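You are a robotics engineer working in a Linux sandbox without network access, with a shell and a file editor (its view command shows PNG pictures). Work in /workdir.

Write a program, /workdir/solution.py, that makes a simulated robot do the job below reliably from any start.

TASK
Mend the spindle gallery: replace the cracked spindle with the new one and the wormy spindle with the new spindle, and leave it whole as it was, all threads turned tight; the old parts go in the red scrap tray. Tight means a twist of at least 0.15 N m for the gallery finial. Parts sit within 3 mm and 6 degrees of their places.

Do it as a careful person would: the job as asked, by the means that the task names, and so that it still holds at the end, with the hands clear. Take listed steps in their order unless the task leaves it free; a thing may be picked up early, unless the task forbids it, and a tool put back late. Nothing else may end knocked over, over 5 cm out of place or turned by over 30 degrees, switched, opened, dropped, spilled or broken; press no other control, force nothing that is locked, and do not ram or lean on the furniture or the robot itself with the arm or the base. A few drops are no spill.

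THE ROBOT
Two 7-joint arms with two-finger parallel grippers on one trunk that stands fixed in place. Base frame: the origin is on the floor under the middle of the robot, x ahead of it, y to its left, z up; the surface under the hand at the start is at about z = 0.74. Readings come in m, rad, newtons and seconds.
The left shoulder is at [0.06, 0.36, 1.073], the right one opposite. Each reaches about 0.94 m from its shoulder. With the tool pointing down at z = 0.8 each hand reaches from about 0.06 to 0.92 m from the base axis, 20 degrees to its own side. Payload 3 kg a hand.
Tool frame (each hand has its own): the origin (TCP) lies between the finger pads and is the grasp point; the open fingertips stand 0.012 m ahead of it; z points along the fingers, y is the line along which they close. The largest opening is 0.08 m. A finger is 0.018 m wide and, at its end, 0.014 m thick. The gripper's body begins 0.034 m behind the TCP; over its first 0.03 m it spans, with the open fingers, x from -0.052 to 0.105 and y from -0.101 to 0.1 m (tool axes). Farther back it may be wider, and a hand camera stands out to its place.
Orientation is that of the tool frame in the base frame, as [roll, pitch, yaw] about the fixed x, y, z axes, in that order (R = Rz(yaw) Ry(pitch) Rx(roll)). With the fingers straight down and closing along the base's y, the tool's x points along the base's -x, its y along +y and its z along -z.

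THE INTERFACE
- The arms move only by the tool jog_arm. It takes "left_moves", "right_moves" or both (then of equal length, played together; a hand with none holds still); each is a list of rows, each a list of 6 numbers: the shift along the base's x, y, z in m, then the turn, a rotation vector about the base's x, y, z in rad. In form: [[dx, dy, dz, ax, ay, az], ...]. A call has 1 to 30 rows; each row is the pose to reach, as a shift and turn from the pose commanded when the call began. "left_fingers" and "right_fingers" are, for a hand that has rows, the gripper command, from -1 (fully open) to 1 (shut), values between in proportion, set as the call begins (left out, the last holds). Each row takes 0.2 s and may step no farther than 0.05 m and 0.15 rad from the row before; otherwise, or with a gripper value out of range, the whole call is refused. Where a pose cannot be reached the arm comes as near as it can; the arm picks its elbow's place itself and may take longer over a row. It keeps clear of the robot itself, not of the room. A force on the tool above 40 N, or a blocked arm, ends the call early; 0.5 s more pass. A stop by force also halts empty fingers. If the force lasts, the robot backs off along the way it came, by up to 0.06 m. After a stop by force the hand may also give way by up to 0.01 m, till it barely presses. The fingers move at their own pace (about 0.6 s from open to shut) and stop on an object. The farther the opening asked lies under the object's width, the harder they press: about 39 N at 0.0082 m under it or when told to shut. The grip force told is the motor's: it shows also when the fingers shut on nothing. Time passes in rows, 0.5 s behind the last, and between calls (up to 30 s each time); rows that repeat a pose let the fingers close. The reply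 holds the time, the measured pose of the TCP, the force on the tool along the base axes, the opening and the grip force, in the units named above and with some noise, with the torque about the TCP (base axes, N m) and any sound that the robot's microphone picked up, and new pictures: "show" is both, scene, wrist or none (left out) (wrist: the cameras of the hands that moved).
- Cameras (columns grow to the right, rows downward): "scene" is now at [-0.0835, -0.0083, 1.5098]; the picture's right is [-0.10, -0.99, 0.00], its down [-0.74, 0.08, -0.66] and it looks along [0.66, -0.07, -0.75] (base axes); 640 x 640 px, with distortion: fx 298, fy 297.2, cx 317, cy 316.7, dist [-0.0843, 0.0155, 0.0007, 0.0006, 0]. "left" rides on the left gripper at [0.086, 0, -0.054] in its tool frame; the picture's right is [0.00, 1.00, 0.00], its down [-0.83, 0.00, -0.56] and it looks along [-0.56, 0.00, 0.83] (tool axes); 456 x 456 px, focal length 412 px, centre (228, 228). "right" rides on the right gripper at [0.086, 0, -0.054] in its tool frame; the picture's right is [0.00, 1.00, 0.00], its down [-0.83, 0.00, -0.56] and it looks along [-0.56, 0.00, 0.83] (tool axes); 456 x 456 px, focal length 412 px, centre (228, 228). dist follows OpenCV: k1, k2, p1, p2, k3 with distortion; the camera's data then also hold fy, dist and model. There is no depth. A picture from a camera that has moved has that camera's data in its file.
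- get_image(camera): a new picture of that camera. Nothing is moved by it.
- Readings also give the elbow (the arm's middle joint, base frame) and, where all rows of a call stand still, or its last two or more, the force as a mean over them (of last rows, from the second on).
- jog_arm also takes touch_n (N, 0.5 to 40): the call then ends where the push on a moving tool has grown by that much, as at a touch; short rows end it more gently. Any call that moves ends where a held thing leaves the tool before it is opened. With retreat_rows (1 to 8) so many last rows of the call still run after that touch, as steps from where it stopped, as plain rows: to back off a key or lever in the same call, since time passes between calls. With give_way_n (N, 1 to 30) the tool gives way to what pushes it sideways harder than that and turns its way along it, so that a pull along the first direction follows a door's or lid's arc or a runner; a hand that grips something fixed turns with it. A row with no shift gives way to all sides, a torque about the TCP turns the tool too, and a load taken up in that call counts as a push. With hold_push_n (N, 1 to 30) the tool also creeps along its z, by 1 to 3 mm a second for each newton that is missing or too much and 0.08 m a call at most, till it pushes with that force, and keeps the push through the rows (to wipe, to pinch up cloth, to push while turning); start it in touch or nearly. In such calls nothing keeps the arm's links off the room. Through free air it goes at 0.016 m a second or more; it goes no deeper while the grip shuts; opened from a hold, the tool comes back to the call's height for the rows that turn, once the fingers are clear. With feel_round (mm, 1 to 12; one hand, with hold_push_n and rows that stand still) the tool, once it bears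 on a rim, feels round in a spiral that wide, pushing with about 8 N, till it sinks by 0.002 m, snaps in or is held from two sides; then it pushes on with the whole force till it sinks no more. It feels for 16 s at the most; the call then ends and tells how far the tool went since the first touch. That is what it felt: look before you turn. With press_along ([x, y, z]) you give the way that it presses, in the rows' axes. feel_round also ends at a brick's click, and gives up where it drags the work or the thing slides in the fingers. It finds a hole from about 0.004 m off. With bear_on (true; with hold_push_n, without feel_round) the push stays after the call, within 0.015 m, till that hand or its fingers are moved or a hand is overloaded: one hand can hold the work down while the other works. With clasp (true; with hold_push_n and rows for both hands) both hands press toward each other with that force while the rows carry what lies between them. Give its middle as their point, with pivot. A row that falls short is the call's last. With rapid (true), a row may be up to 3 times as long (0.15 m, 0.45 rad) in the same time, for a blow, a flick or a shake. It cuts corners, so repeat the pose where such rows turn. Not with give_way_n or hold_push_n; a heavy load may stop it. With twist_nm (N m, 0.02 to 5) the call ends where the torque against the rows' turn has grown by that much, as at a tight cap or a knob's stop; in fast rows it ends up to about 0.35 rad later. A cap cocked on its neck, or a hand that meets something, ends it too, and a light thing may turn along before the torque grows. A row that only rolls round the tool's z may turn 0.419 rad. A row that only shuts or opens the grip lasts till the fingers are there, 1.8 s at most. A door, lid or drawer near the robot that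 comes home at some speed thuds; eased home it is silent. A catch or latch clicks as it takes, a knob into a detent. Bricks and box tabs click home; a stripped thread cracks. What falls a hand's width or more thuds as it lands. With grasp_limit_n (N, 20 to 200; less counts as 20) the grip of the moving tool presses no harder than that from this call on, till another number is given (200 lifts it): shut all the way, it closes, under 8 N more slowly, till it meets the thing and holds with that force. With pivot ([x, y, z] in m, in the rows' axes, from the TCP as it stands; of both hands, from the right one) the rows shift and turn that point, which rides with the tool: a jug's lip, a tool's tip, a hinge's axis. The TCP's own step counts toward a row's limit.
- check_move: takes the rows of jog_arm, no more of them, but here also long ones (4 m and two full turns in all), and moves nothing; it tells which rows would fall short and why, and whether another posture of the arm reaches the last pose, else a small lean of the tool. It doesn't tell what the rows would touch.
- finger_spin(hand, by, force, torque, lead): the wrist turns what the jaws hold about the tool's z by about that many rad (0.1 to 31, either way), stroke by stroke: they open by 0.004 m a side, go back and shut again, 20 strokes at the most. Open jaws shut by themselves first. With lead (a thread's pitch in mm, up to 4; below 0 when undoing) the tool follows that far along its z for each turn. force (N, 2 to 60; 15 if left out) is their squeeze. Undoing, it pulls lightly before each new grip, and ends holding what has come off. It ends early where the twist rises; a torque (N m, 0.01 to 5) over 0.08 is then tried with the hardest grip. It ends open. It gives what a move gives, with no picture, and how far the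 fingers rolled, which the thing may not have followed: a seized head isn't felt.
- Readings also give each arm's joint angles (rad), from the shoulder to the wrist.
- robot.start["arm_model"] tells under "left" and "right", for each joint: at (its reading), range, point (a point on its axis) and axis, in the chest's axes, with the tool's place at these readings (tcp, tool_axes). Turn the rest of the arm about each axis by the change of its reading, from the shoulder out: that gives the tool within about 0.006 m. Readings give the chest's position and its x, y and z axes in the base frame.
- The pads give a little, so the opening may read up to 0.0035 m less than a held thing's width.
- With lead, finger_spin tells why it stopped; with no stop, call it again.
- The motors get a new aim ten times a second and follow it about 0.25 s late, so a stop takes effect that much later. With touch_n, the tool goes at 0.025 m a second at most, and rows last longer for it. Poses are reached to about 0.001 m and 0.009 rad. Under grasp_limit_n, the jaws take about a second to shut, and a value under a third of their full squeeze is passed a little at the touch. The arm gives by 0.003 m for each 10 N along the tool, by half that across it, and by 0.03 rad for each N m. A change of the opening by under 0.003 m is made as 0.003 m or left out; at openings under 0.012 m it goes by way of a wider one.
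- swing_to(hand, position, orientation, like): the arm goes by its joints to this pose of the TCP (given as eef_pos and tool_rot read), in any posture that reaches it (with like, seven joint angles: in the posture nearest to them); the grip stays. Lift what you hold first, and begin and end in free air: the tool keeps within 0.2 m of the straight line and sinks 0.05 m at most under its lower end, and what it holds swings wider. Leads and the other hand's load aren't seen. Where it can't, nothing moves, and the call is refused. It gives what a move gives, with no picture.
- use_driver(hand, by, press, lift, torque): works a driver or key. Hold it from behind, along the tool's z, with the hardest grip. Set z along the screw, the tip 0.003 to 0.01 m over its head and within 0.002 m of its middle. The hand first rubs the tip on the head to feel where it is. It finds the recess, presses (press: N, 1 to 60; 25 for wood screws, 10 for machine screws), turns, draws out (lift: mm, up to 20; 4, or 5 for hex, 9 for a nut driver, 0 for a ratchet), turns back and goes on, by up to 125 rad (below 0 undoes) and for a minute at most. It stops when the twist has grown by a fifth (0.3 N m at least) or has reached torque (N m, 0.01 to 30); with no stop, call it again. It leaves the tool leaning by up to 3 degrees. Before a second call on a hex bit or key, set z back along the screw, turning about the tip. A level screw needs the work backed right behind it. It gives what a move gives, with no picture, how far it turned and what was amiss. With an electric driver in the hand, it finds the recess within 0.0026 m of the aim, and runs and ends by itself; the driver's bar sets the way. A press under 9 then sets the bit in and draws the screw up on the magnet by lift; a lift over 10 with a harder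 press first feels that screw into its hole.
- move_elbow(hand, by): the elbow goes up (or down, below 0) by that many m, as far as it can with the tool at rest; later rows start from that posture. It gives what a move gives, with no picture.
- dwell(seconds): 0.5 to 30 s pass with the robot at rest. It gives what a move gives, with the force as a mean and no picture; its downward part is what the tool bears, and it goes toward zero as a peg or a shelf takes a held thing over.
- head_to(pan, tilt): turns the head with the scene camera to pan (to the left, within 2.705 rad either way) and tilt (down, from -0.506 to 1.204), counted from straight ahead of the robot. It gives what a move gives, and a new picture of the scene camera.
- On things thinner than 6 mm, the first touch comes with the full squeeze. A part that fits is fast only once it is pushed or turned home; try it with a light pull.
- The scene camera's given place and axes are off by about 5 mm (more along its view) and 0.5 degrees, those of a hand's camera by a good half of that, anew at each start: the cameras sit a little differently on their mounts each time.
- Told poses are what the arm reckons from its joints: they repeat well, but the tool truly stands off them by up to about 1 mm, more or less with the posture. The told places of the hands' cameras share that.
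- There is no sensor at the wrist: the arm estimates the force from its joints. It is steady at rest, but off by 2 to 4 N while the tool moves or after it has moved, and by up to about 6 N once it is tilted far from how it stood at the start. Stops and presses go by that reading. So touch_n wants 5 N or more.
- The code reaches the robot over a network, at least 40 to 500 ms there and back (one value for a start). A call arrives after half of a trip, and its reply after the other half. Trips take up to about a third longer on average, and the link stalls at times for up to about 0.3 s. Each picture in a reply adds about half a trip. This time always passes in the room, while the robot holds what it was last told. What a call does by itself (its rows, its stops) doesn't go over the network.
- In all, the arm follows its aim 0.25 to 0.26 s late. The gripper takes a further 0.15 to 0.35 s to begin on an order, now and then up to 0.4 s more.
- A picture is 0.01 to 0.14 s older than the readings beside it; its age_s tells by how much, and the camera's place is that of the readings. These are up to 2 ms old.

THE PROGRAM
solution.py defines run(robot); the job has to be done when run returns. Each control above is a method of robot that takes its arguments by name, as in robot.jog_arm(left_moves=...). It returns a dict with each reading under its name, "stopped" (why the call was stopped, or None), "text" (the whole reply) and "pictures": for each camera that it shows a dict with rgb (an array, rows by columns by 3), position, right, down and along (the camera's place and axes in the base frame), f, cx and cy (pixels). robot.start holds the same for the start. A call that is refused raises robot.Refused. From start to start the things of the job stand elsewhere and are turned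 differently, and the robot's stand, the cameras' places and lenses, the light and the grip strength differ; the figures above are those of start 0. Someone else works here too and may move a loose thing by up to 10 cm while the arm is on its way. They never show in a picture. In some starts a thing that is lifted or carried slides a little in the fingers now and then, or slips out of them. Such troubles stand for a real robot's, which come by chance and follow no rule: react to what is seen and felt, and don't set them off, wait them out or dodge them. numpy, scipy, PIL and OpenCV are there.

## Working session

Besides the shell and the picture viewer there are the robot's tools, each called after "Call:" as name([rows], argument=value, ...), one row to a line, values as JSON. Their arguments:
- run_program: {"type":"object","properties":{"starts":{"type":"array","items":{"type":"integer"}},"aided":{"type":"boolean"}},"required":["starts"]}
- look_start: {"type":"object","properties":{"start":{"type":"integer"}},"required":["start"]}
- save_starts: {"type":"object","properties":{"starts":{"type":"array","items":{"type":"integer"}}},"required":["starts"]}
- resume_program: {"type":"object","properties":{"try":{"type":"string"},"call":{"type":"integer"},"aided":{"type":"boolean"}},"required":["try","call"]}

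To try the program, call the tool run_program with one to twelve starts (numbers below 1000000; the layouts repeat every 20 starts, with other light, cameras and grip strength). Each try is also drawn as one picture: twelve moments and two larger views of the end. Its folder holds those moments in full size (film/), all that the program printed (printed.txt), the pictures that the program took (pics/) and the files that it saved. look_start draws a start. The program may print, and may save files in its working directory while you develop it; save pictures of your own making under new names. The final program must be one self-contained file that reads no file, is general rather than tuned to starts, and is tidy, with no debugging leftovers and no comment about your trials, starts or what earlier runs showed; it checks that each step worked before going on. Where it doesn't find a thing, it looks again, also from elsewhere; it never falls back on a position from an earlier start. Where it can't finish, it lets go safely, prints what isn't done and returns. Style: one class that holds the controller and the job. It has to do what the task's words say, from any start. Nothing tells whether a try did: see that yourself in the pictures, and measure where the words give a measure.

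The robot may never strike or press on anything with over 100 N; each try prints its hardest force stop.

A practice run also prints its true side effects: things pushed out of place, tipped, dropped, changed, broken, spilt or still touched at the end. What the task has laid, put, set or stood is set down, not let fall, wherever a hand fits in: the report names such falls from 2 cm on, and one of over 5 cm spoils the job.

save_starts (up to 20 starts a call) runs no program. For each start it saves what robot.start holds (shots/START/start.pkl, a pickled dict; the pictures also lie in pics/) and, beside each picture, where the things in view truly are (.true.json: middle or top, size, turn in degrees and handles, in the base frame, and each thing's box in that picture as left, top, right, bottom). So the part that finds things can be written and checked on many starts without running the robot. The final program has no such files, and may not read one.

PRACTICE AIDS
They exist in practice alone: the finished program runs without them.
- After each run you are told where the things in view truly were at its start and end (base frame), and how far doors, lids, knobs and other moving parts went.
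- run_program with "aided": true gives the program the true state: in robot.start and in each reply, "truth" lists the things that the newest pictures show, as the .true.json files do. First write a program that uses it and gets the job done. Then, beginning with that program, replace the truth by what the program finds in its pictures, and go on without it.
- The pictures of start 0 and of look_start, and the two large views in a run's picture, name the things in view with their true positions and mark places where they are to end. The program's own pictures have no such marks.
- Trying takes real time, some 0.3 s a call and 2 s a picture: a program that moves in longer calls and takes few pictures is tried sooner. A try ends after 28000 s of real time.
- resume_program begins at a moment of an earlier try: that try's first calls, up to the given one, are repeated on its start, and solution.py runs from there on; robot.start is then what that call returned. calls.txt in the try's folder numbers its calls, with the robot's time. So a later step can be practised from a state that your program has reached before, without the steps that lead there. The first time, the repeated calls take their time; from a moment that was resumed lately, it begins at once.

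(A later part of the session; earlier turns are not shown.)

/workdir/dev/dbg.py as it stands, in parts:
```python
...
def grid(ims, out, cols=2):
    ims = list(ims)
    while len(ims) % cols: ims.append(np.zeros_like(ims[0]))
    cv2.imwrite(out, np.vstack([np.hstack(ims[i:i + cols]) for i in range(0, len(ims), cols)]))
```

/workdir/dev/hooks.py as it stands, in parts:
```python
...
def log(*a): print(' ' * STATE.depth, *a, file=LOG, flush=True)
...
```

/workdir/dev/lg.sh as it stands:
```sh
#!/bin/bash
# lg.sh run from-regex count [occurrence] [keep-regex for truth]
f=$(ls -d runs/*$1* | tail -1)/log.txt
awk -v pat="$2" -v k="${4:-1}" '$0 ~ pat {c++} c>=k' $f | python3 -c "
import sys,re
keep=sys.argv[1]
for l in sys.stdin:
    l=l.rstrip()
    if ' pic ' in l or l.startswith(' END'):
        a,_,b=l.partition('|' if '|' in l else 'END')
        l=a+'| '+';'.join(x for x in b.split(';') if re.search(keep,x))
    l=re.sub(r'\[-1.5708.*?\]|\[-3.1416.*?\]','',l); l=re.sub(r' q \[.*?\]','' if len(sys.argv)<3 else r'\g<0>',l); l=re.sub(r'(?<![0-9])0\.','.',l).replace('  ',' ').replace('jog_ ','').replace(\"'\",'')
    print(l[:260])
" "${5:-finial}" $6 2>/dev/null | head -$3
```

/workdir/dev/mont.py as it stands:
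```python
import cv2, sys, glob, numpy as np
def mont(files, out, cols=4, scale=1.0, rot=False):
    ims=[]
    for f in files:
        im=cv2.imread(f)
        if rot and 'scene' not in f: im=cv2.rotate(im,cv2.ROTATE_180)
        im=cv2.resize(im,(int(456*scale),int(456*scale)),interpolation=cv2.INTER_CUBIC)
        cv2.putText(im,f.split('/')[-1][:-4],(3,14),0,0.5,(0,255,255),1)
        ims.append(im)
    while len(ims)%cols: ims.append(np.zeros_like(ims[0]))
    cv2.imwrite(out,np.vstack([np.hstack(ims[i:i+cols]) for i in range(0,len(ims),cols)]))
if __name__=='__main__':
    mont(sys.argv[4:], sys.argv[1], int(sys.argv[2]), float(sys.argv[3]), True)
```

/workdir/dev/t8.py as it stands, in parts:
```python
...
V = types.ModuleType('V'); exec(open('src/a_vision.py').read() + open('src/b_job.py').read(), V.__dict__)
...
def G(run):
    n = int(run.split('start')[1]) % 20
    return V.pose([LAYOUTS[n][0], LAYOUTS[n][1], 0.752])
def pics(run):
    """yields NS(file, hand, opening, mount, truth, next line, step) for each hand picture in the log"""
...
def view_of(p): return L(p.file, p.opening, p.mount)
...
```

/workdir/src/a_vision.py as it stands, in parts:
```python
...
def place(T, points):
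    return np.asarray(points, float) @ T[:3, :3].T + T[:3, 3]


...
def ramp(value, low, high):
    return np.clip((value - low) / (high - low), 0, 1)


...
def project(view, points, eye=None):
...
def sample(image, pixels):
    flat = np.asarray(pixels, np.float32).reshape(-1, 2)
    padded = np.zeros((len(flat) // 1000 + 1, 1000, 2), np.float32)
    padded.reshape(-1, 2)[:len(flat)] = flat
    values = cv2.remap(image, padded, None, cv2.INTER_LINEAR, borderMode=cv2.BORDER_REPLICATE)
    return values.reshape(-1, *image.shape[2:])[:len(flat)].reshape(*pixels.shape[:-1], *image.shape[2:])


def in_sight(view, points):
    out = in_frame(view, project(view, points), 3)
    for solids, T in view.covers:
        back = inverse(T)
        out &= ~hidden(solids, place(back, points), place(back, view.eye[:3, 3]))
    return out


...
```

```bash
cd /workdir && for s in 46 49 50 54 55 56 57; do echo "== $s"; dev/lg.sh 017_start$s "> tighten_finial" 150 1 "finial" | grep -E "pic|fing r|twist|n22|n[3-9] |< turn|< centre|grasp_limit" | grep -v "pic right | $" | cut -c1-200 | head -24; done
```

```text
== 46
  #279 692.4s fing r n0 {by: 31, force: 15, torque: .3, lead: 1.0} -> [.6699, -.0056, .8961] [3.133, -.007, 1.564] F [.0, .0, .9] Tz .21 o .0393 .0 !! fingers rolled: 17.279 strokes: 7
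   #280 pic right | finial [.669, -.006, .894] y172 t0
 < centre_on_finial .0043
  #283 758.4s fing r n0 {by: 31, force: 15, torque: .3, lead: 1.0} -> [.6701, -.005, .8931] [3.138, -.004, 1.555] F [.2, .7, .7] Tz .04 o .04 .0 !! fingers rolled: 15.708 strokes: 6
   #284 pic right | finial [.67, -.006, .892] y-12 t0
 < centre_on_finial .0017
  #290 822.1s fing r n0 {by: 31, force: 15, torque: .3, lead: 1.0} -> [.6703, -.006, .8918] [-3.14, -.002, -2.236] F [2.4, .7, 2.2] Tz -.04 o .0393 .0 !! fingers rolled: 6.877 strokes: 6 stopped: the 
   #291 pic right | finial [.67, -.005, .891] y71 t0
 < centre_on_finial .0007
   #299 834.8s r n1 {right_fingers: 1.0, grasp_limit_n: 32} -> [.6701, -.0047, .8914] [3.14, .003, -.133] F [1.2, -1.6, .6] Tz -.04 o .0248 35.0
   #300 836.0s r n10 {twist_nm: .25} -> [.67, -.0046, .8914] [3.141, .004, -.136] F [1.3, -.6, 1.6] Tz -.07 o .0248 34.7 !! stopped in row 2 (right hand): the torque grew by the amount asked; the comm
   #301 837.9s r n6 -> [.6705, -.0044, .8914] [-3.141, -.002, -.826] F [1.3, -2.2, .3] Tz .21 o .0246 35.3
 < turn_finial_hard True
  #306 pic right | finial [.67, -.005, .891] y70 t0
  #308 849.5s r n4 -> [.5495, .0728, .9438] [-3.14, .504, 3.136] F [2.4, -1.2, .5] Tz .26 o .0398 .1
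  #310 pic right | finial [.67, -.005, .891] y70 t0
== 49
  #313 719.7s fing r n0 {by: 31, force: 15, torque: .3, lead: 1.0} -> [.7197, -.0569, .8939] [3.135, -.005, 1.746] F [.6, -.4, -2.9] Tz -.09 o .0393 .2 !! fingers rolled: 17.104 strokes: 6
   #314 pic right | finial [.719, -.056, .894] y18 t0
 < centre_on_finial .0046
  #320 786.1s fing r n0 {by: 31, force: 15, torque: .3, lead: 1.0} -> [.7196, -.0556, .8921] [-3.138, -.012, 1.735] F [1.0, .8, -.3] Tz -.04 o .0399 .1 !! fingers rolled: 15.708 strokes: 6
   #321 pic right | finial [.719, -.056, .892] y-157 t0
 < centre_on_finial .0024
  #327 835.5s fing r n0 {by: 31, force: 15, torque: .3, lead: 1.0} -> [.7197, -.0564, .891] [-3.142, -.007, -2.756] F [-1.0, 1.5, .8] Tz -.11 o .0389 .0 !! fingers rolled: 4.992 strokes: 5 stopped: th
   #328 pic right | finial [.72, -.056, .891] y-97 t0
 < centre_on_finial .0014
   #334 845.8s r n22 -> [.7183, -.0565, .891] [3.138, -.007, -.021] F [.0, .7, -2.2] Tz .02 o .0389 .0
   #336 848.4s r n1 {right_fingers: 1.0, grasp_limit_n: 32} -> [.719, -.0559, .8898] [-3.14, .005, -.227] F [-.2, -.5, .2] Tz -.08 o .0253 24.9
   #337 851.7s r n10 {twist_nm: .25} -> [.7187, -.0555, .89] [3.141, .007, -.459] F [-.6, .8, -2.6] Tz -.15 o .0244 25.1 !! stopped in row 9 (right hand): the torque grew by the amount asked; the comm
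   #338 853.3s r n4 -> [.7187, -.0556, .8901] [-3.134, -.001, -.914] F [1.8, 4.9, -.3] Tz .14 o .0255 24.7
 < turn_finial_hard True
  #343 pic right | finial [.72, -.056, .891] y-99 t0
  #345 865.4s r n4 -> [.5985, .0195, .9436] [3.138, .499, 3.137] F [.7, 1.2, -2.2] Tz -.06 o .0404 .1
  #347 pic right | finial [.72, -.056, .891] y-99 t0
== 50
  #269 659.2s fing r n0 {by: 31, force: 15, torque: .3, lead: 1.0} -> [.6204, -.0061, .8956] [3.138, -.007, 2.08] F [-1.7, -.8, -.7] Tz -.03 o .0388 .1 !! fingers rolled: 16.755 strokes: 6
   #270 pic right | finial [.62, -.006, .894] y-88 t0
 < centre_on_finial .0042
  #276 725.6s fing r n0 {by: 31, force: 15, torque: .3, lead: 1.0} -> [.6204, -.0058, .8904] [-3.136, -.004, 1.548] F [-1.3, .5, .0] Tz .01 o .0391 .1 !! fingers rolled: 16.232 strokes: 6
   #277 pic right | finial [.62, -.006, .892] y61 t0
 < centre_on_finial .0017
  #281 766.2s fing r n0 {by: 31, force: 15, torque: .3, lead: 1.0} -> [.6213, -.006, .8898] [-3.142, .0, 2.979] F [-1.5, .1, -.4] Tz .01 o .0391 .1 !! fingers rolled: 5.899 strokes: 4 stopped: the twi
   #282 pic right | finial [.62, -.006, .891] y143 t0
 < centre_on_finial .0008
   #285 774.0s r n22 -> [.6197, -.0072, .8916] [-3.14, -.002, -.625] F [-.6, -.8, .2] Tz -.05 o .0391 .0
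   #286 775.9s r n6 -> [.6207, -.0064, .8908] [3.138, .002, .108] F [-1.5, .6, -.2] Tz -.04 o .0391 .1
   #288 778.4s r n1 {right_fingers: 1.0, grasp_limit_n: 32} -> [.62, -.0059, .8906] [-3.138, .004, -.091] F [-1.6, 2.9, -.1] Tz .11 o .0252 29.2
   #289 780.6s r n11 {twist_nm: .25} -> [.62, -.0057, .8907] [3.142, .002, -.195] F [-.4, 2.8, .1] Tz -.11 o .0248 29.3 !! stopped in row 5 (right hand): the torque grew by the amount asked; the comma
   #290 782.3s r n5 -> [.6203, -.006, .8908] [-3.138, .004, -.782] F [.5, 2.4, 1.6] Tz .02 o .0255 28.8
 < turn_finial_hard True
  #295 pic right | finial [.62, -.006, .891] y139 t0
  #297 793.9s r n4 -> [.4997, .0718, .9435] [3.141, .497, -3.141] F [-2.0, .2, -.4] Tz -.04 o .0405 .0
  #299 pic right | finial [.62, -.006, .891] y139 t0
== 54
  #272 666.3s fing r n0 {by: 31, force: 15, torque: .3, lead: 1.0} -> [.6692, .0448, .8934] [-3.126, .016, 1.91] F [-1.3, 1.2, 1.9] Tz .03 o .0396 .1 !! fingers rolled: 16.93 strokes: 6
   #273 pic right | finial [.669, .045, .894] y19 t0
 < centre_on_finial .0047
  #278 732.1s fing r n0 {by: 31, force: 15, torque: .3, lead: 1.0} -> [.6705, .0445, .8896] [3.142, .002, 1.899] F [-.6, 1.4, 2.3] Tz .02 o .0406 .0 !! fingers rolled: 15.708 strokes: 6
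   #279 pic right | finial [.67, .045, .892] y-163 t0
 < centre_on_finial .0026
  #285 781.3s fing r n0 {by: 31, force: 15, torque: .3, lead: 1.0} -> [.6698, .0442, .8912] [3.141, .009, -2.683] F [-1.8, 1.0, 2.4] Tz .07 o .0401 .2 !! fingers rolled: 5.411 strokes: 5 stopped: the 
   #286 pic right | finial [.67, .046, .891] y-102 t0
 < centre_on_finial .0012
   #291 790.5s r n22 -> [.6689, .0442, .8907] [-3.134, -.003, .011] F [-2.3, 1.0, 1.9] Tz -.05 o .0401 .1
   #294 793.9s r n1 {right_fingers: 1.0, grasp_limit_n: 32} -> [.6688, .0446, .8904] [3.14, .004, -.071] F [-1.1, .7, 2.2] Tz -.05 o .0253 26.2
   #295 795.2s r n10 {twist_nm: .25} -> [.6688, .0446, .8904] [3.142, .004, -.128] F [-1.4, 1.7, 2.4] Tz -.2 o .0254 26.2 !! stopped in row 3 (right hand): the torque grew by the amount asked; the com
   #296 797.1s r n6 -> [.6688, .0452, .8906] [3.14, .001, -.759] F [.6, 3.0, 2.5] Tz .17 o .0249 26.0
 < turn_finial_hard True
  #301 pic right | finial [.67, .045, .891] y-104 t0
  #303 808.7s r n4 -> [.5477, .1212, .9426] [-3.138, .501, 3.136] F [-2.6, .2, .9] Tz -.08 o .0399 .0
  #305 pic right | finial [.67, .045, .891] y-104 t0
== 55
  #291 646.3s fing r n0 {by: 31, force: 15, torque: .3, lead: 1.0} -> [.7191, -.0548, .8921] [3.129, -.011, 1.726] F [-.1, -.1, .0] Tz .2 o .0387 .1 !! fingers rolled: 17.104 strokes: 6
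   #292 pic right | finial [.72, -.056, .894] y25 t0
 < centre_on_finial .0040
  #294 708.8s fing r n0 {by: 31, force: 15, torque: .3, lead: 1.0} -> [.7199, -.0559, .8899] [-3.135, .0, 1.723] F [1.0, .7, .2] Tz .08 o .0387 .0 !! fingers rolled: 15.708 strokes: 6
   #295 pic right | finial [.72, -.056, .892] y-156 t0
 < centre_on_finial .0015
   #301 718.0s r n22 -> [.7205, -.0553, .8898] [-3.14, -.004, -1.857] F [.6, .3, .3] Tz -.02 o .0387 .0
   #304 723.8s r n1 {right_fingers: 1.0, grasp_limit_n: 32} -> [.7216, -.0558, .8896] [-3.138, .0, -.228] F [.1, .4, .3] Tz -.03 o .0253 27.4
   #305 726.8s r n10 {twist_nm: .25} -> [.7206, -.056, .8897] [-3.136, -.002, -.518] F [4.0, -.6, -.1] Tz -.06 o .0253 27.6
   #306 732.5s r n22 -> [.721, -.055, .8893] [3.14, .0, 3.028] F [-1.2, 1.3, -.7] Tz .07 o .0253 26.6
   #307 733.7s r n3 -> [.721, -.0554, .8903] [3.141, -.002, 2.662] F [.2, .1, -1.7] Tz -.04 o .0253 27.0
 < turn_finial_hard False
   #309 pic right | finial [.72, -.056, .891] y10 t0
 < centre_on_finial .0012
   #315 744.9s r n22 -> [.7213, -.055, .8899] [3.14, -.005, -.892] F [-1.1, .1, 1.4] Tz .12 o .0403 .1
   #316 746.8s r n7 -> [.7206, -.0545, .8896] [3.138, -.002, -.019] F [.6, -1.3, .6] Tz .01 o .0403 .0
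   #318 749.0s r n1 {right_fingers: 1.0, grasp_limit_n: 32} -> [.7209, -.0557, .8899] [-3.136, .002, -.232] F [.1, -.1, .6] Tz .12 o .0246 27.1
   #319 751.6s r n10 {twist_nm: .25} -> [.7208, -.0546, .89] [-3.14, -.003, -.522] F [.1, -1.8, -.6] Tz .05 o .0246 26.9
   #320 756.6s r n22 -> [.7204, -.0549, .8899] [3.142, .007, 3.032] F [-1.2, 1.8, .4] Tz .07 o .0253 26.4
   #321 757.8s r n3 -> [.7208, -.0555, .8896] [3.136, -.002, 2.667] F [.7, .1, -.7] Tz .31 o .0248 27.5
 < turn_finial_hard False
   #323 pic right | finial [.72, -.055, .891] y-90 t0
 < centre_on_finial .0005
   #325 765.0s r n22 -> [.7214, -.055, .8913] [3.138, -.007, -.885] F [-.3, .2, 2.0] Tz .02 o .0398 .1
== 56
  #277 647.0s fing r n0 {by: 31, force: 15, torque: .3, lead: 1.0} -> [.6711, -.055, .8911] [-3.138, .004, 1.389] F [.8, .6, -1.6] Tz .08 o .0406 .0 !! fingers rolled: 17.453 strokes: 7
   #278 pic right | finial [.671, -.056, .894] y171 t0
 < centre_on_finial .0042
  #280 711.3s fing r n0 {by: 31, force: 15, torque: .3, lead: 1.0} -> [.6708, -.0547, .8908] [-3.133, .005, 1.39] F [-1.6, -.4, -1.9] Tz -.08 o .0406 .0 !! fingers rolled: 15.708 strokes: 6
   #281 pic right | finial [.671, -.055, .892] y-8 t0
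 < centre_on_finial .0013
   #287 721.2s r n22 -> [.6711, -.0552, .8888] [3.138, -.002, -2.199] F [-1.1, -1.5, -2.2] Tz -.13 o .0406 .2
   #290 727.7s r n1 {right_fingers: 1.0, grasp_limit_n: 32} -> [.6712, -.0554, .8902] [-3.136, .0, -.197] F [-.3, 1.5, .0] Tz -.03 o .0254 32.8
   #291 731.5s r n10 {twist_nm: .25} -> [.6711, -.0558, .8902] [-3.138, -.002, -.496] F [-2.2, .2, -.1] Tz -.07 o .0254 32.7
   #292 736.6s r n22 -> [.6718, -.0554, .8904] [3.142, .002, 3.063] F [-1.6, .4, 1.7] Tz .06 o .0254 33.1
   #293 737.9s r n3 -> [.671, -.055, .8899] [3.136, .0, 2.688] F [-1.4, 5.1, 1.0] Tz -.04 o .0254 32.6
 < turn_finial_hard False
   #295 pic right | finial [.67, -.056, .891] y158 t0
 < centre_on_finial .0007
   #301 748.9s r n22 -> [.6716, -.0554, .889] [3.136, -.002, -.859] F [-.5, -.3, -.4] Tz -.07 o .0403 .0
   #302 750.9s r n7 -> [.6716, -.0554, .8893] [3.141, .002, .007] F [.0, .4, -2.4] Tz -.09 o .0403 .0
   #304 753.2s r n1 {right_fingers: 1.0, grasp_limit_n: 32} -> [.6716, -.0545, .8893] [3.14, .004, -.199] F [-.8, -.7, -.9] Tz -.15 o .025 33.0
   #305 754.6s r n10 {twist_nm: .25} -> [.6716, -.0546, .8893] [3.14, -.002, -.26] F [-1.5, .6, -.5] Tz .23 o .025 33.4 !! stopped in row 4 (right hand): the torque grew by the amount asked; the comma
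   #306 756.4s r n6 -> [.6713, -.0553, .889] [3.136, -.001, -.895] F [-.1, 1.1, -1.0] Tz -.11 o .025 33.4
 < turn_finial_hard True
  #311 pic right | finial [.671, -.055, .891] y118 t0
  #313 767.2s r n4 -> [.5496, .0224, .9403] [-3.135, .503, -3.135] F [-1.8, -1.0, -.3] Tz -.08 o .04 .1
  #315 pic right | finial [.671, -.055, .891] y118 t0
== 57
  #287 664.2s fing r n0 {by: 31, force: 15, torque: .3, lead: 1.0} -> [.6689, .0455, .8939] [-3.138, -.002, 1.904] F [.1, 1.9, 1.6] Tz .12 o .0386 .0 !! fingers rolled: 16.93 strokes: 6
   #288 pic right | finial [.669, .045, .894] y2 t0
 < centre_on_finial .0046
  #290 729.2s fing r n0 {by: 31, force: 15, torque: .3, lead: 1.0} -> [.6687, .0447, .8898] [3.138, -.009, 1.902] F [2.2, 1.8, 1.2] Tz .11 o .0386 .0 !! fingers rolled: 15.708 strokes: 6
   #291 pic right | finial [.669, .045, .892] y-179 t0
 < centre_on_finial .0021
  #297 782.0s fing r n0 {by: 31, force: 15, torque: .3, lead: 1.0} -> [.6685, .044, .8899] [-3.14, -.002, -1.765] F [.1, 1.0, .3] Tz .08 o .0384 .0 !! fingers rolled: 6.737 strokes: 5 stopped: the twi
   #298 pic right | finial [.669, .045, .891] y-118 t0
 < centre_on_finial -.0002
   #302 789.2s r n1 {right_fingers: 1.0, grasp_limit_n: 32} -> [.6682, .0467, .8894] [3.138, .005, -.072] F [2.3, -1.1, 1.8] Tz .19 o .0246 34.6
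   #303 791.9s r n10 {twist_nm: .25} -> [.6671, .0469, .8895] [3.138, .004, -.206] F [1.4, -1.2, .9] Tz .1 o .0246 34.6 !! stopped in row 6 (right hand): the torque grew by the amount asked; the comma
   #304 793.6s r n5 -> [.6683, .0471, .8898] [3.14, .0, -.763] F [-.3, .5, 3.5] Tz .02 o .025 34.6
 < turn_finial_hard True
  #309 pic right | finial [.67, .046, .891] y-122 t0
  #311 804.1s r n4 -> [.5472, .1242, .9422] [-3.136, .499, -3.14] F [.8, -.6, 1.1] Tz .14 o .0399 .0
  #313 pic right | finial [.67, .046, .891] y-122 t0
```

```bash
cd /workdir && ls runs | awk -F_ '{print $1}' | sort | uniq -c | tr '\n' ' '; echo; grep -l "left the tool" runs/*/log.txt runs/*/printed.txt 2>/dev/null; echo; grep -c "" runs/017_start41/calls.txt; tail -3 runs/017_start41/calls.txt | cut -c1-300; cat runs/017_start41/printed.txt; for r in 017_start41 017_start51 017_start47 017_start53; do echo == $r; grep -B6 "left the tool" runs/$r/log.txt | grep -E "jog_" | sed -E 's/ q \[[^]]*\]//' | cut -c1-330; done
```

```text
      1 002       1 003       1 004       1 005       1 006       1 007       1 008       1 009      10 011       3 012       1 013       1 014       6 015       2 016      12 017 
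runs/017_start41/log.txt
runs/017_start47/log.txt
runs/017_start51/log.txt
runs/017_start53/log.txt
runs/017_start47/printed.txt

114
112 397.2 s jog_arm
113 400.1 s dwell
114 400.6 s get_image
Setback: the cracked spindle slipped out of the left hand; trying again.
FAILED LookupError('the cracked spindle is lost')
== 017_start41
     #108 389.8s jog_ l n1  -> [0.6691, 0.0463, 0.8574] [-3.141, 0.703, 3.138] F [-0.2, 0.4, 0.9] Tz -0.21 o 0.0342 0.1
      #109 391.4s jog_ l n1 {'left_fingers': 1.0} -> [0.6691, 0.046, 0.8575] [-3.141, 0.703, 3.138] F [-0.9, 0.3, 0.2] Tz -0.22 o 0.0176 35.0
     #110 393.4s jog_ l n5 {'touch_n': 30} -> [0.6694, 0.0457, 0.8775] [-3.141, 0.703, 3.138] F [-0.4, 0.4, 2.5] Tz -0.29 o 0.0176 34.7
     #111 395.0s jog_ l n3  -> [0.6694, 0.0464, 0.9859] [3.14, 0.702, 3.138] F [-1.0, -0.1, -0.4] Tz -0.2 o 0.0 27.3 !! stopped in row 3 (left hand): the held thing left the tool; the commanded pose is now the measured one
== 017_start51
     #175 479.4s jog_ l n1  -> [0.6693, -0.1082, 0.8572] [-3.141, 0.7, -3.138] F [-1.9, -0.6, -2.6] Tz 0.03 o 0.035 0.0
      #176 480.8s jog_ l n1 {'left_fingers': 1.0} -> [0.6693, -0.1083, 0.8572] [-3.141, 0.7, -3.137] F [-2.0, -0.8, -2.5] Tz 0.03 o 0.0177 29.4
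     #177 482.7s jog_ l n5 {'touch_n': 30} -> [0.6695, -0.1074, 0.8776] [-3.141, 0.7, -3.138] F [-1.1, -0.9, -3.0] Tz -0.02 o 0.0177 29.0
     #178 484.2s jog_ l n3  -> [0.6696, -0.1069, 0.9853] [-3.14, 0.7, -3.138] F [-0.8, -0.7, -1.3] Tz 0.07 o 0.0 22.8 !! stopped in row 3 (left hand): the held thing left the tool; the commanded pose is now the measured one
== 017_start47
    #105 388.2s jog_ r n5 {'touch_n': 10} -> [0.6679, -0.0547, 0.8726] [-3.14, -0.004, -1.571] F [-0.2, 1.1, -1.0] Tz 0.05 o 0.0495 0.1
    #106 389.1s jog_ r n1  -> [0.6679, -0.0546, 0.8715] [-3.14, 0.005, -1.571] F [-0.5, 0.9, -1.8] Tz 0.12 o 0.0495 0.1
     #107 390.9s jog_ r n1 {'right_fingers': 1.0} -> [0.6682, -0.0547, 0.8715] [-3.14, 0.005, -1.571] F [0.2, 0.9, -1.7] Tz 0.14 o 0.0339 40.4
    #108 393.1s jog_ r n7 {'touch_n': 15} -> [0.668, -0.0553, 0.9013] [-3.14, 0.005, -1.571] F [-0.3, 0.8, -3.1] Tz -0.05 o 0.0339 40.6
    #109 394.0s jog_ r n1  -> [0.6678, -0.0552, 0.9222] [3.141, 0.005, -1.571] F [0.4, -0.7, -3.6] Tz 0.08 o 0.0339 41.4
    #110 397.8s jog_ r n14  -> [0.6689, -0.605, 0.9226] [-3.138, 0.002, -1.569] F [0.7, 0.6, -0.7] Tz 0.13 o 0.0238 0.1 !! heard: thud stopped in row 14 (right hand): the held thing left the tool; the commanded pose is now the measured one
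== 017_start53
    #92 348.2s jog_ r n5 {'touch_n': 10} -> [0.6189, -0.0047, 0.8721] [3.142, 0.004, -1.572] F [0.2, 2.9, 0.1] Tz 0.12 o 0.05 0.1
    #93 349.3s jog_ r n1  -> [0.6189, -0.0047, 0.8718] [3.142, 0.004, -1.572] F [0.8, 3.1, 0.4] Tz 0.12 o 0.05 0.0
     #94 351.3s jog_ r n1 {'right_fingers': 1.0} -> [0.6189, -0.0047, 0.8718] [3.142, 0.004, -1.572] F [0.0, 2.7, 0.8] Tz 0.15 o 0.0339 26.5
    #95 353.6s jog_ r n7 {'touch_n': 15} -> [0.6191, -0.0045, 0.9025] [3.142, 0.004, -1.572] F [1.0, 1.1, -2.1] Tz -0.12 o 0.0339 27.4
    #96 354.8s jog_ r n1  -> [0.6191, -0.0048, 0.9217] [3.14, 0.004, -1.572] F [0.3, -1.1, -1.4] Tz 0.0 o 0.0339 27.3
    #97 356.8s jog_ r n14  -> [0.6186, -0.1948, 0.9223] [-3.135, 0.002, -1.569] F [0.3, 0.0, -0.3] Tz 0.02 o 0.0 21.1 !! stopped in row 5 (right hand): the held thing left the tool; the commanded pose is now the measured one
```

View /workdir/runs/017_start51/film.png

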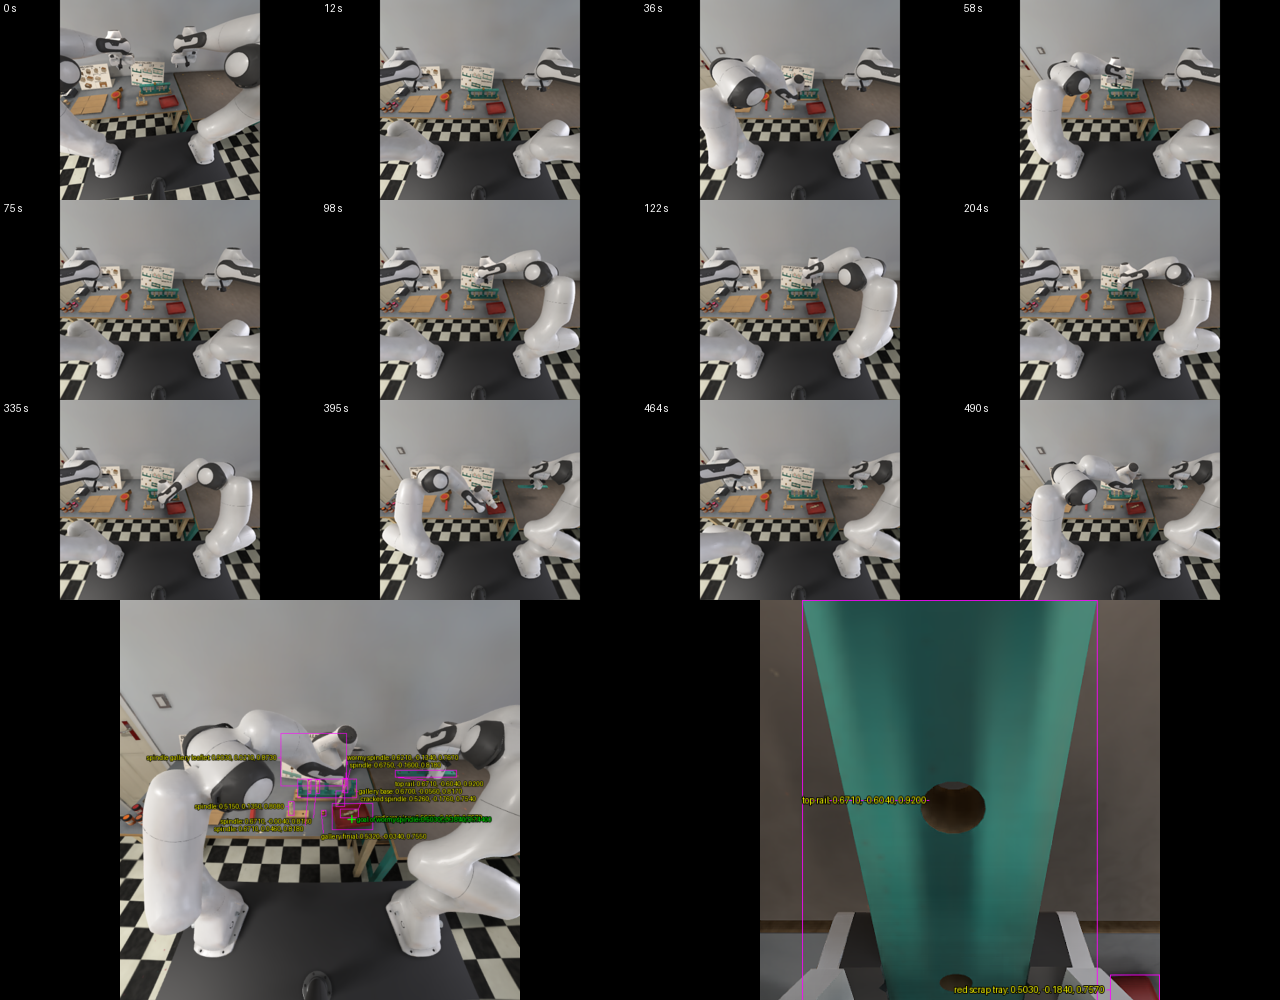

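```bash
cd /workdir && ls runs/017_start51/pics | grep png | tr '\n' ' ' | cut -c1-1500; echo; cat dev/t8.py dev/dbg.py dev/layouts.py | head -90; python3 - <<'E'
import json,glob
f=sorted(glob.glob('runs/017_start51/pics/*scene.true.json'))
print(f)
f=sorted(glob.glob('shots/*/pics/*scene*.true.json'))[0]
d=json.load(open(f))
for o in (d if isinstance(d,list) else d.get('things',d)): print(o)
E
```

```text
000_left.png 000_right.png 000_scene.png 006_scene.png 007_scene.png 010_left.png 012_left.png 015_left.png 018_left.png 023_left.png 037_left.png 042_left.png 046_left.png 050_right.png 053_right.png 055_right.png 058_right.png 060_right.png 063_right.png 076_right.png 081_right.png 091_right.png 096_right.png 106_right.png 118_right.png 131_left.png 142_left.png 146_left.png 153_left.png 159_left.png 163_left.png 168_left.png 181_left.png 185_left.png 199_left.png 210_scene.png 

import sys, re, time; sys.path.insert(0,'dev')
from dbg import *
import types
V = types.ModuleType('V'); exec(open('src/a_vision.py').read() + open('src/b_job.py').read(), V.__dict__)
from layouts import LAYOUTS
MM = 0.001
def L(f, opening=0.08, mount=np.zeros(6)):
    p = load_pic(f); v = V.make_view(p, mount)
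    if 'scene' not in f: v.tool = v.told @ V.inverse(V.CAMERA); v.covers = [(V.fingers(opening), v.tool)]
    return v
def G(run):
    n = int(run.split('start')[1]) % 20
    return V.pose([LAYOUTS[n][0], LAYOUTS[n][1], 0.752])
def pics(run):
    """yields NS(file, hand, opening, mount, truth, next line, step) for each hand picture in the log"""
    lines = open(run + '/log.txt').read().split('\n'); n = dict(left=0, right=0); op = dict(left=.08, right=.08); mount = dict(left=np.zeros(6), right=np.zeros(6))
    files = {h: sorted(glob.glob(run + '/pics/*_%s.png' % h))[1:] for h in n}; cal = None; steps = []
    for i, l in enumerate(lines):
        m = re.search(r's (?:jog_|fing) ([lr]) .* o ([\d.]+) ', l)
        if m: op['left' if m[1] == 'l' else 'right'] = float(m[2])
        m = re.match(r'( *)> (\w+)(.*)', l)
        if m:
            steps = [s for s in steps if s[0] < len(m[1])] + [(len(m[1]), m[2])]
            if m[2] == 'calibrate': cal = m[3].split()[0]
        m = re.search(r'< mount \[(.*?)\]', l)
        if m: mount[cal] = np.array(m[1].split(), float)
        m = re.search(r'( *)#(\d+) pic (left|right) \|(.*)', l)
        if m:
            h = m[3]; tr = [(t[0].strip(), np.array(eval(t[1])), int(t[2]), int(t[3])) for t in re.findall(r'([a-z ]+) (\[.*?\]) y(-?\d+) t(-?\d+)', m[4])]
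            if n[h] < len(files[h]):
                yield V.NS(file=files[h][n[h]], call=int(m[2]), hand=h, opening=op[h], mount=mount[h].copy(), truth=tr, next=lines[i + 1], steps=[s[1] for s in steps if s[0] < len(m[1]) - 1], run=run)
            n[h] += 1
def view_of(p): return L(p.file, p.opening, p.mount)
def tinted(v, t): return V.NS(**{**vars(v), 'rgb': np.dstack([v.tints[t] * 200] * 3).astype('float32')})
import json, glob, cv2, numpy as np
def load_pic(path):
    path = path[:-4] if path.endswith('.png') else path
    d = json.load(open(path + '.json'))
    d['rgb'] = cv2.imread(path + '.png')[..., ::-1].copy()
    return d
def overlay(V, view, items, scale=2, gain=None, rot=True, reach=2):
    im = view.rgb.copy()
    if gain is None: gain = min(2.5, 200 / np.percentile(im, 90))
    im = cv2.resize(np.clip(im * gain, 0, 255).astype('uint8')[..., ::-1].copy(), None, fx=scale, fy=scale, interpolation=cv2.INTER_CUBIC)
    for what, T in items:
        m = V.trace(view, what, T)
        if not len(m.points): continue
        off, sure = V.find_edges(view, m, reach)
        for p, o, s in zip(m.pixels, off, sure):
            col = (255, 0, 255) if (abs(o) < 1 and s > 0.3) else (0, 0, 255) if s > 0.3 else (255, 80, 0)
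            cv2.circle(im, tuple(np.round(((p + 0.5) * scale - 0.5) * 16).astype(int)), 12, col, -1, cv2.LINE_AA, 4)
    return cv2.rotate(im, cv2.ROTATE_180) if rot else im
def grid(ims, out, cols=2):
    ims = list(ims)
    while len(ims) % cols: ims.append(np.zeros_like(ims[0]))
    cv2.imwrite(out, np.vstack([np.hstack(ims[i:i + cols]) for i in range(0, len(ims), cols)]))
LAYOUTS = [[0.67, -0.005, 0.497, -0.109, -90.0], [0.67, -0.055, 0.512, -0.159, -85.0], [0.72, -0.105, 0.557, -0.152, 167.0], [0.67, -0.055, 0.494, -0.081, -78.0], [0.62, 0.045, 0.47, -0.081, -86.0], [0.77, -0.055, 0.629, -0.161, 94.0], [0.67, -0.005, 0.512, -0.167, -85.0], [0.67, -0.055, 0.506, -0.134, -103.0], [0.62, -0.055, 0.451, -0.178, -84.0], [0.72, -0.055, 0.579, -0.224, -79.0], [0.62, -0.005, 0.456, -0.154, -75.0], [0.67, -0.055, 0.503, -0.184, -83.0], [0.67, -0.105, 0.504, -0.268, -74.0], [0.62, -0.005, 0.467, -0.104, -95.0], [0.67, 0.045, 0.497, -0.13, -86.0], [0.72, -0.055, 0.559, -0.237, -90.0], [0.67, -0.055, 0.51, -0.176, -90.0], [0.67, 0.045, 0.503, -0.034, -84.0], [0.67, -0.055, 0.501, -0.204, -83.0], [0.62, -0.005, 0.464, -0.131, -77.0]]
[]
{'name': 'spindle', 'centre': [0.515, 0.185, 0.808], 'size': [0.021, 0.021, 0.109], 'yaw': -90.0, 'tilt': 0, 'foot_top_z': [0.753, 0.862], 'box': [230, 312, 242, 336]}
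{'name': 'spindle', 'centre': [0.67, 0.047, 0.818], 'size': [0.021, 0.021, 0.109], 'yaw': -90.0, 'tilt': 0, 'foot_top_z': [0.763, 0.872], 'box': [277, 273, 284, 297]}
{'name': 'spindle', 'centre': [0.515, 0.125, 0.808], 'size': [0.021, 0.021, 0.109], 'yaw': -90.0, 'tilt': 0, 'foot_top_z': [0.753, 0.862], 'box': [250, 311, 260, 334]}
{'name': 'spindle', 'centre': [0.67, -0.107, 0.818], 'size': [0.021, 0.021, 0.109], 'yaw': -90.0, 'tilt': 0, 'foot_top_z': [0.763, 0.872], 'box': [322, 270, 328, 294]}
{'name': 'top rail', 'centre': [0.67, -0.005, 0.869], 'size': [0.34, 0.034, 0.014], 'yaw': -90.0, 'tilt': 0, 'foot_top_z': [0.862, 0.876], 'box': [242, 265, 346, 281]}
{'name': 'gallery finial', 'centre': [0.67, -0.005, 0.891], 'size': [0.026, 0.026, 0.03], 'yaw': -90.0, 'tilt': 0, 'foot_top_z': [0.876, 0.906], 'box': [290, 264, 299, 274]}
{'name': 'cracked spindle', 'centre': [0.67, 0.097, 0.818], 'size': [0.021, 0.021, 0.109], 'yaw': -90.0, 'tilt': 0, 'foot_top_z': [0.763, 0.872], 'box': [262, 279, 269, 297]}
{'name': 'wormy spindle', 'centre': [0.67, -0.057, 0.818], 'size': [0.021, 0.021, 0.109], 'yaw': -90.0, 'tilt': 0, 'foot_top_z': [0.763, 0.872], 'box': [308, 271, 313, 295]}
{'name': 'scrap tray', 'top': [0.497, -0.109, 0.744], 'size': [0.184, 0.129], 'yaw': -90.0}
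{'name': 'spindle gallery leaflet', 'centre': [0.837, -0.047, 0.873], 'size': [0.42, 0.193, 0.265], 'yaw': -93.0, 'tilt': 0, 'foot_top_z': [0.74, 1.005], 'box': [242, 201, 363, 288]}
{'name': 'gallery base', 'centre': [0.67, -0.005, 0.817], 'size': [0.34, 0.044, 0.13], 'yaw': -90.0, 'tilt': 0, 'foot_top_z': [0.752, 0.882], 'box': [245, 268, 345, 305]}
{'name': 'red scrap tray', 'centre': [0.497, -0.109, 0.757], 'size': [0.19, 0.135, 0.035], 'yaw': -90.0, 'tilt': 0, 'foot_top_z': [0.74, 0.775], 'box': [300, 312, 365, 354]}
{'name': 'red tape gun', 'centre': [0.614, 0.434, 0.769], 'size': [0.307, 0.125, 0.058], 'yaw': 10.0, 'tilt': 0, 'foot_top_z': [0.74, 0.798], 'handles': [[0.525, 0.401, 0.769]], 'box': [146, 277, 189, 352]}
```

```bash
cd /workdir && P=runs/017_start51/pics; python3 dev/mont.py /tmp/m.png 3 1 $P/010_left.png $P/046_left.png $P/076_right.png $P/153_left.png $P/185_left.png $P/199_left.png; python3 - <<'E'
import cv2
im=cv2.imread('/workdir/runs/017_start51/pics/210_scene.png')
a=cv2.resize(im[180:400,180:480],None,fx=4,fy=4,interpolation=cv2.INTER_CUBIC)
cv2.imwrite('/tmp/s.png',a)
E
grep -h "leaflet" -r shots/*/pics/*scene*.true.json | head -0; python3 - <<'E'
import json,glob
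for f in sorted(glob.glob('/workdir/shots/*/pics/*scene*.true.json'))[:20]:
    d=json.load(open(f)); d=d if isinstance(d,list) else d.get('things',d)
    g=[o for o in d if o['name']=='gallery base']; l=[o for o in d if 'leaflet' in o['name']]
    others=[o['name'] for o in d if not any(k in o['name'] for k in ('spindle','gallery','tray','rail'))]
    if g and l: print(f.split('/')[3], [round(a-b,3) for a,b in zip(l[0]['centre'],g[0]['centre'])], l[0]['size'], l[0]['yaw'], others)
E
```

```text
0 [0.167, -0.042, 0.056] [0.42, 0.193, 0.265] -93.0 ['red tape gun']
11 [0.233, 0.076, 0.056] [0.42, 0.193, 0.265] -102.0 ['red tape gun']
12 [0.189, 0.026, 0.056] [0.42, 0.193, 0.265] -91.0 ['red tape gun']
16 [0.281, 0.054, 0.056] [0.42, 0.193, 0.265] -85.0 ['red tape gun']
17 [0.259, -0.051, 0.056] [0.42, 0.193, 0.265] -89.0 ['red tape gun']
18 [0.218, 0.1, 0.056] [0.42, 0.193, 0.265] -76.0 ['red tape gun']
19 [0.199, 0.095, 0.056] [0.42, 0.193, 0.265] -82.0 ['red tape gun']
3 [0.193, 0.053, 0.056] [0.42, 0.193, 0.265] -97.0 ['red tape gun']
4 [0.266, -0.02, 0.056] [0.42, 0.193, 0.265] -79.0 ['red tape gun']
6 [0.18, 0.033, 0.056] [0.42, 0.193, 0.265] -89.0 ['red tape gun']
7 [0.241, 0.01, 0.056] [0.42, 0.193, 0.265] -71.0 ['red tape gun']
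```

View /tmp/m.png

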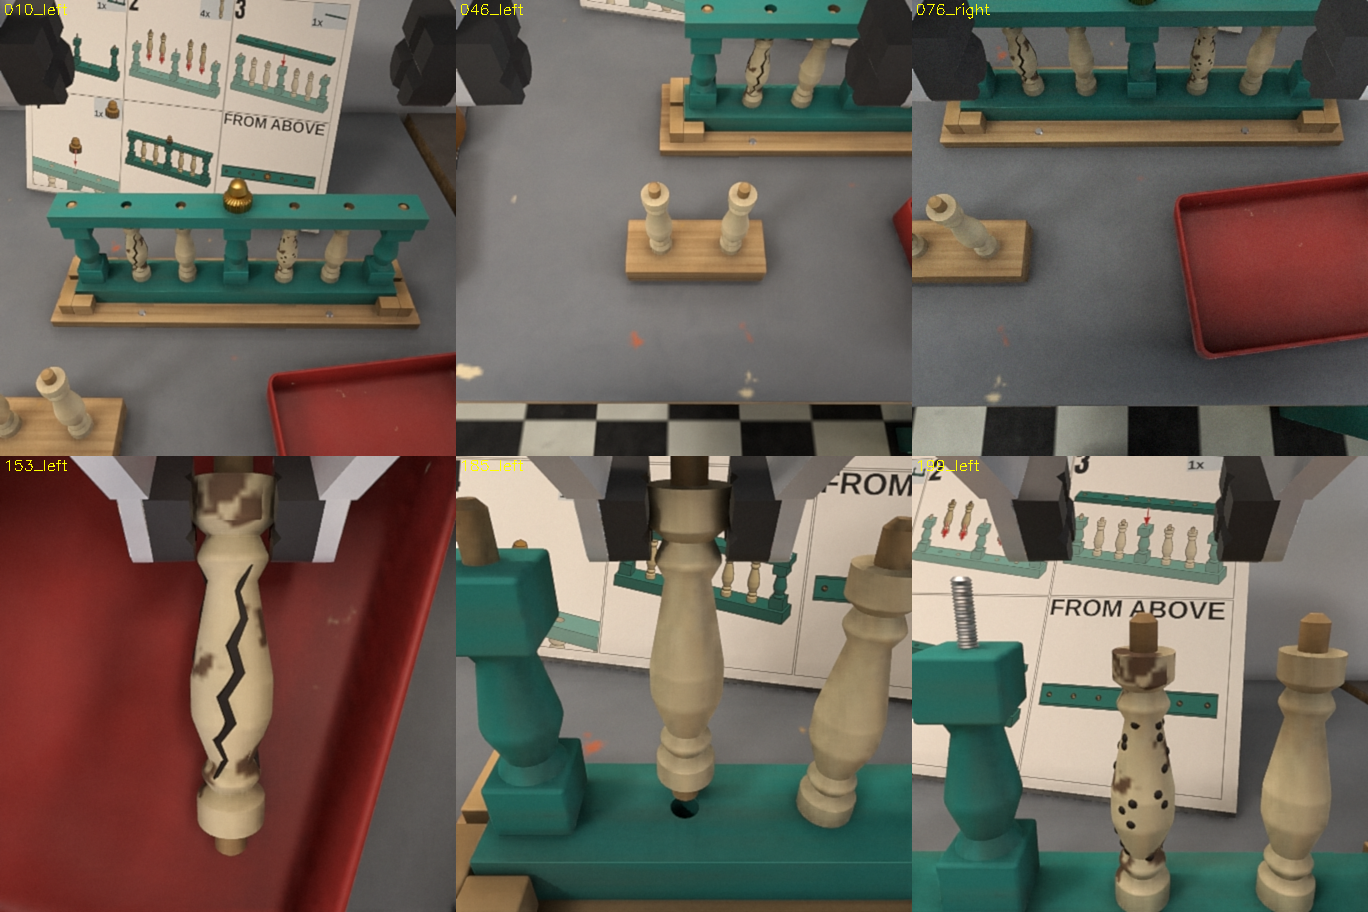

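View /tmp/s.png

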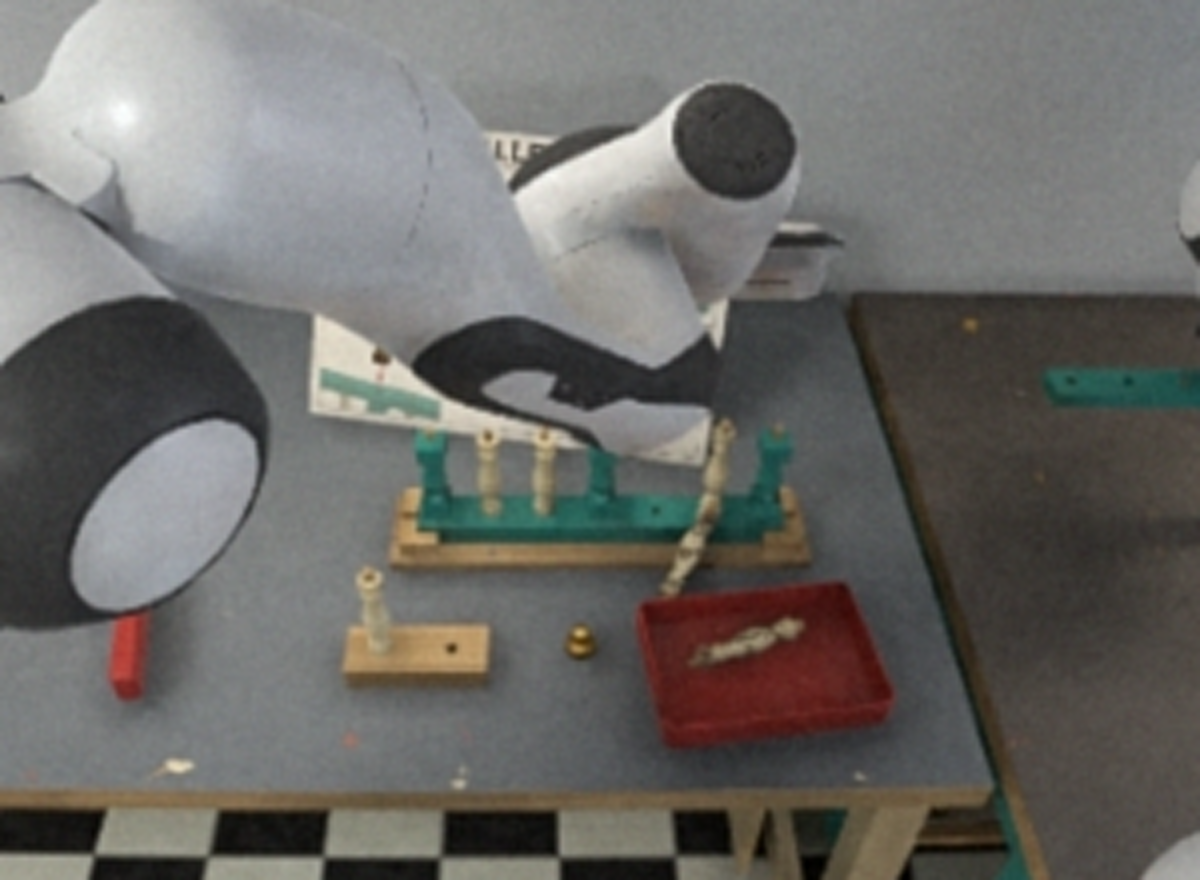

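```bash
cd /workdir && cat > /tmp/h.py <<'E'
exec(open('dev/t8.py').read())
def hue(v):
    level = np.log(cv2.GaussianBlur(v.rgb, (0, 0), 0.7) + 8)
    h = level[..., :2] - level[..., 1:]
    h -= np.median(np.vstack([h[np.abs(h).max(2) < 0.15], np.zeros((1, 2), np.float32)]), 0)
    return h
for run in sorted(glob.glob('runs/015_*')+glob.glob('runs/017_*')):
    B = G(run); out=[]
    for p in pics(run):
        if p.steps[-1:] == ['seek'] and 'examine' in p.steps or p.steps[-1:]==['count_scrap'] or p.steps[-1:]==['free_spot']:
            v = view_of(p); h = hue(v)
            sp = [t[1] for t in p.truth if t[0].endswith('sp')]
            pts = np.array([c + [0,0,dz] for c in sp for dz in (-0.005,0,0.005)]).reshape(-1,3)
            bd = V.place(B, [[-0.035, y, 0] for y in np.linspace(-.13,.13,20)]+[[-0.045, y, -0.006] for y in np.linspace(-.13,.13,20)])
            s=''
            for q in (pts, bd):
                q = q[V.in_sight(v, q)] if len(q) else q
                if len(q): 
                    x = V.sample(h, V.project(v, q)); s += ' %s' % np.round(np.median(x,0),2)
                else: s+=' -'
            out.append(p.steps[-1][:4]+s)
    print(run[-2:], ' | '.join(out[:3]))
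E
python3 /tmp/h.py
```

```text
41 seek [0.1  0.24] [0.21 0.33]
42 seek [0.11 0.24] [0.22 0.32] | free [0.14 0.27] [0.23 0.35] | coun [0.1  0.23] [0.2  0.28]
44 seek [0.09 0.24] [0.2 0.3] | free [0.1  0.23] [0.19 0.3 ] | coun [0.08 0.21] [0.19 0.28]
45 seek [0.08 0.23] [0.21 0.32] | free [0.12 0.24] [0.23 0.33] | coun [0.09 0.23] [0.21 0.32]
48 seek [0.11 0.26] [0.2 0.3] | free [0.12 0.27] [0.21 0.32] | coun [0.1  0.24] [0.2 0.3]
52 seek [0.1  0.25] [0.21 0.33] | free [0.12 0.25] [0.2  0.31] | coun [0.11 0.24] [0.21 0.33]
41 seek [0.1  0.24] [0.21 0.33] | free [0.12 0.25] [0.16 0.23]
43 seek [0.08 0.23] [0.18 0.27] | free [0.1  0.21] [0.21 0.32] | coun [0.08 0.22] [0.17 0.24]
46 seek [0.08 0.21] [0.19 0.27] | free [0.08 0.2 ] [0.15 0.23] | coun [0.11 0.25] [0.18 0.26]
47 seek [0.11 0.24] [0.2  0.27] | free [0.12 0.25] [0.22 0.35]
49 seek [0.12 0.27] [0.19 0.3 ] | free [0.14 0.28] [0.21 0.32] | coun [0.09 0.17] [0.14 0.19]
50 seek [0.12 0.25] [0.2  0.32] | free [0.12 0.27] [0.19 0.27] | coun [0.25 0.28] [0.18 0.28]
51 seek [0.08 0.23] [0.2  0.32] | free [0.1  0.23] [0.16 0.22] | coun [0.08 0.2 ] [0.2  0.31]
53 seek [0.11 0.25] [0.22 0.34] | free [0.11 0.23] [0.23 0.36]
54 seek [0.14 0.28] [0.22 0.33] | free [0.14 0.28] [0.22 0.35] | coun [0.1  0.24] [0.2 0.3]
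55 seek [0.11 0.26] [0.24 0.39] | free [0.14 0.28] [0.23 0.35] | coun [0.15 0.29] -
56 seek [0.13 0.28] [0.21 0.35] | free [0.13 0.29] [0.21 0.33] | coun [0.09 0.26] [0.19 0.33]
57 seek [0.11 0.25] [0.2  0.31] | free [0.1  0.23] [0.21 0.32] | coun [0.08 0.22] [0.2  0.31]
```

```bash
cd /workdir && cat > /tmp/h.py <<'E'
exec(open('dev/t8.py').read())
def hue(v, s):
    level = np.log(cv2.GaussianBlur(v.rgb, (0, 0), s) + 8)
    h = level[..., :2] - level[..., 1:]
    h -= np.median(np.vstack([h[np.abs(h).max(2) < 0.15], np.zeros((1, 2), np.float32)]), 0)
    return h
ims=[]
for run in ['runs/017_start49','runs/017_start50','runs/017_start54','runs/017_start43']:
    for p in pics(run):
        if p.steps[-1:]==['count_scrap']:
            v = view_of(p); h = hue(v, 0.7)
            pale = v.tints['wood']*V.ramp(h[...,1]-1.8*h[...,0], -0.05, 0.01)
            ims += [np.clip(v.rgb*1.3,0,255).astype('uint8')[...,::-1], np.dstack([v.tints['wood']*255]*3).astype('uint8'), np.dstack([pale*255]*3).astype('uint8')]
            break
ims=[cv2.resize(i,(340,340),interpolation=cv2.INTER_AREA) for i in ims]
grid(ims,'/tmp/m.png',3)
E
python3 /tmp/h.py
```

```text
(no output)
```

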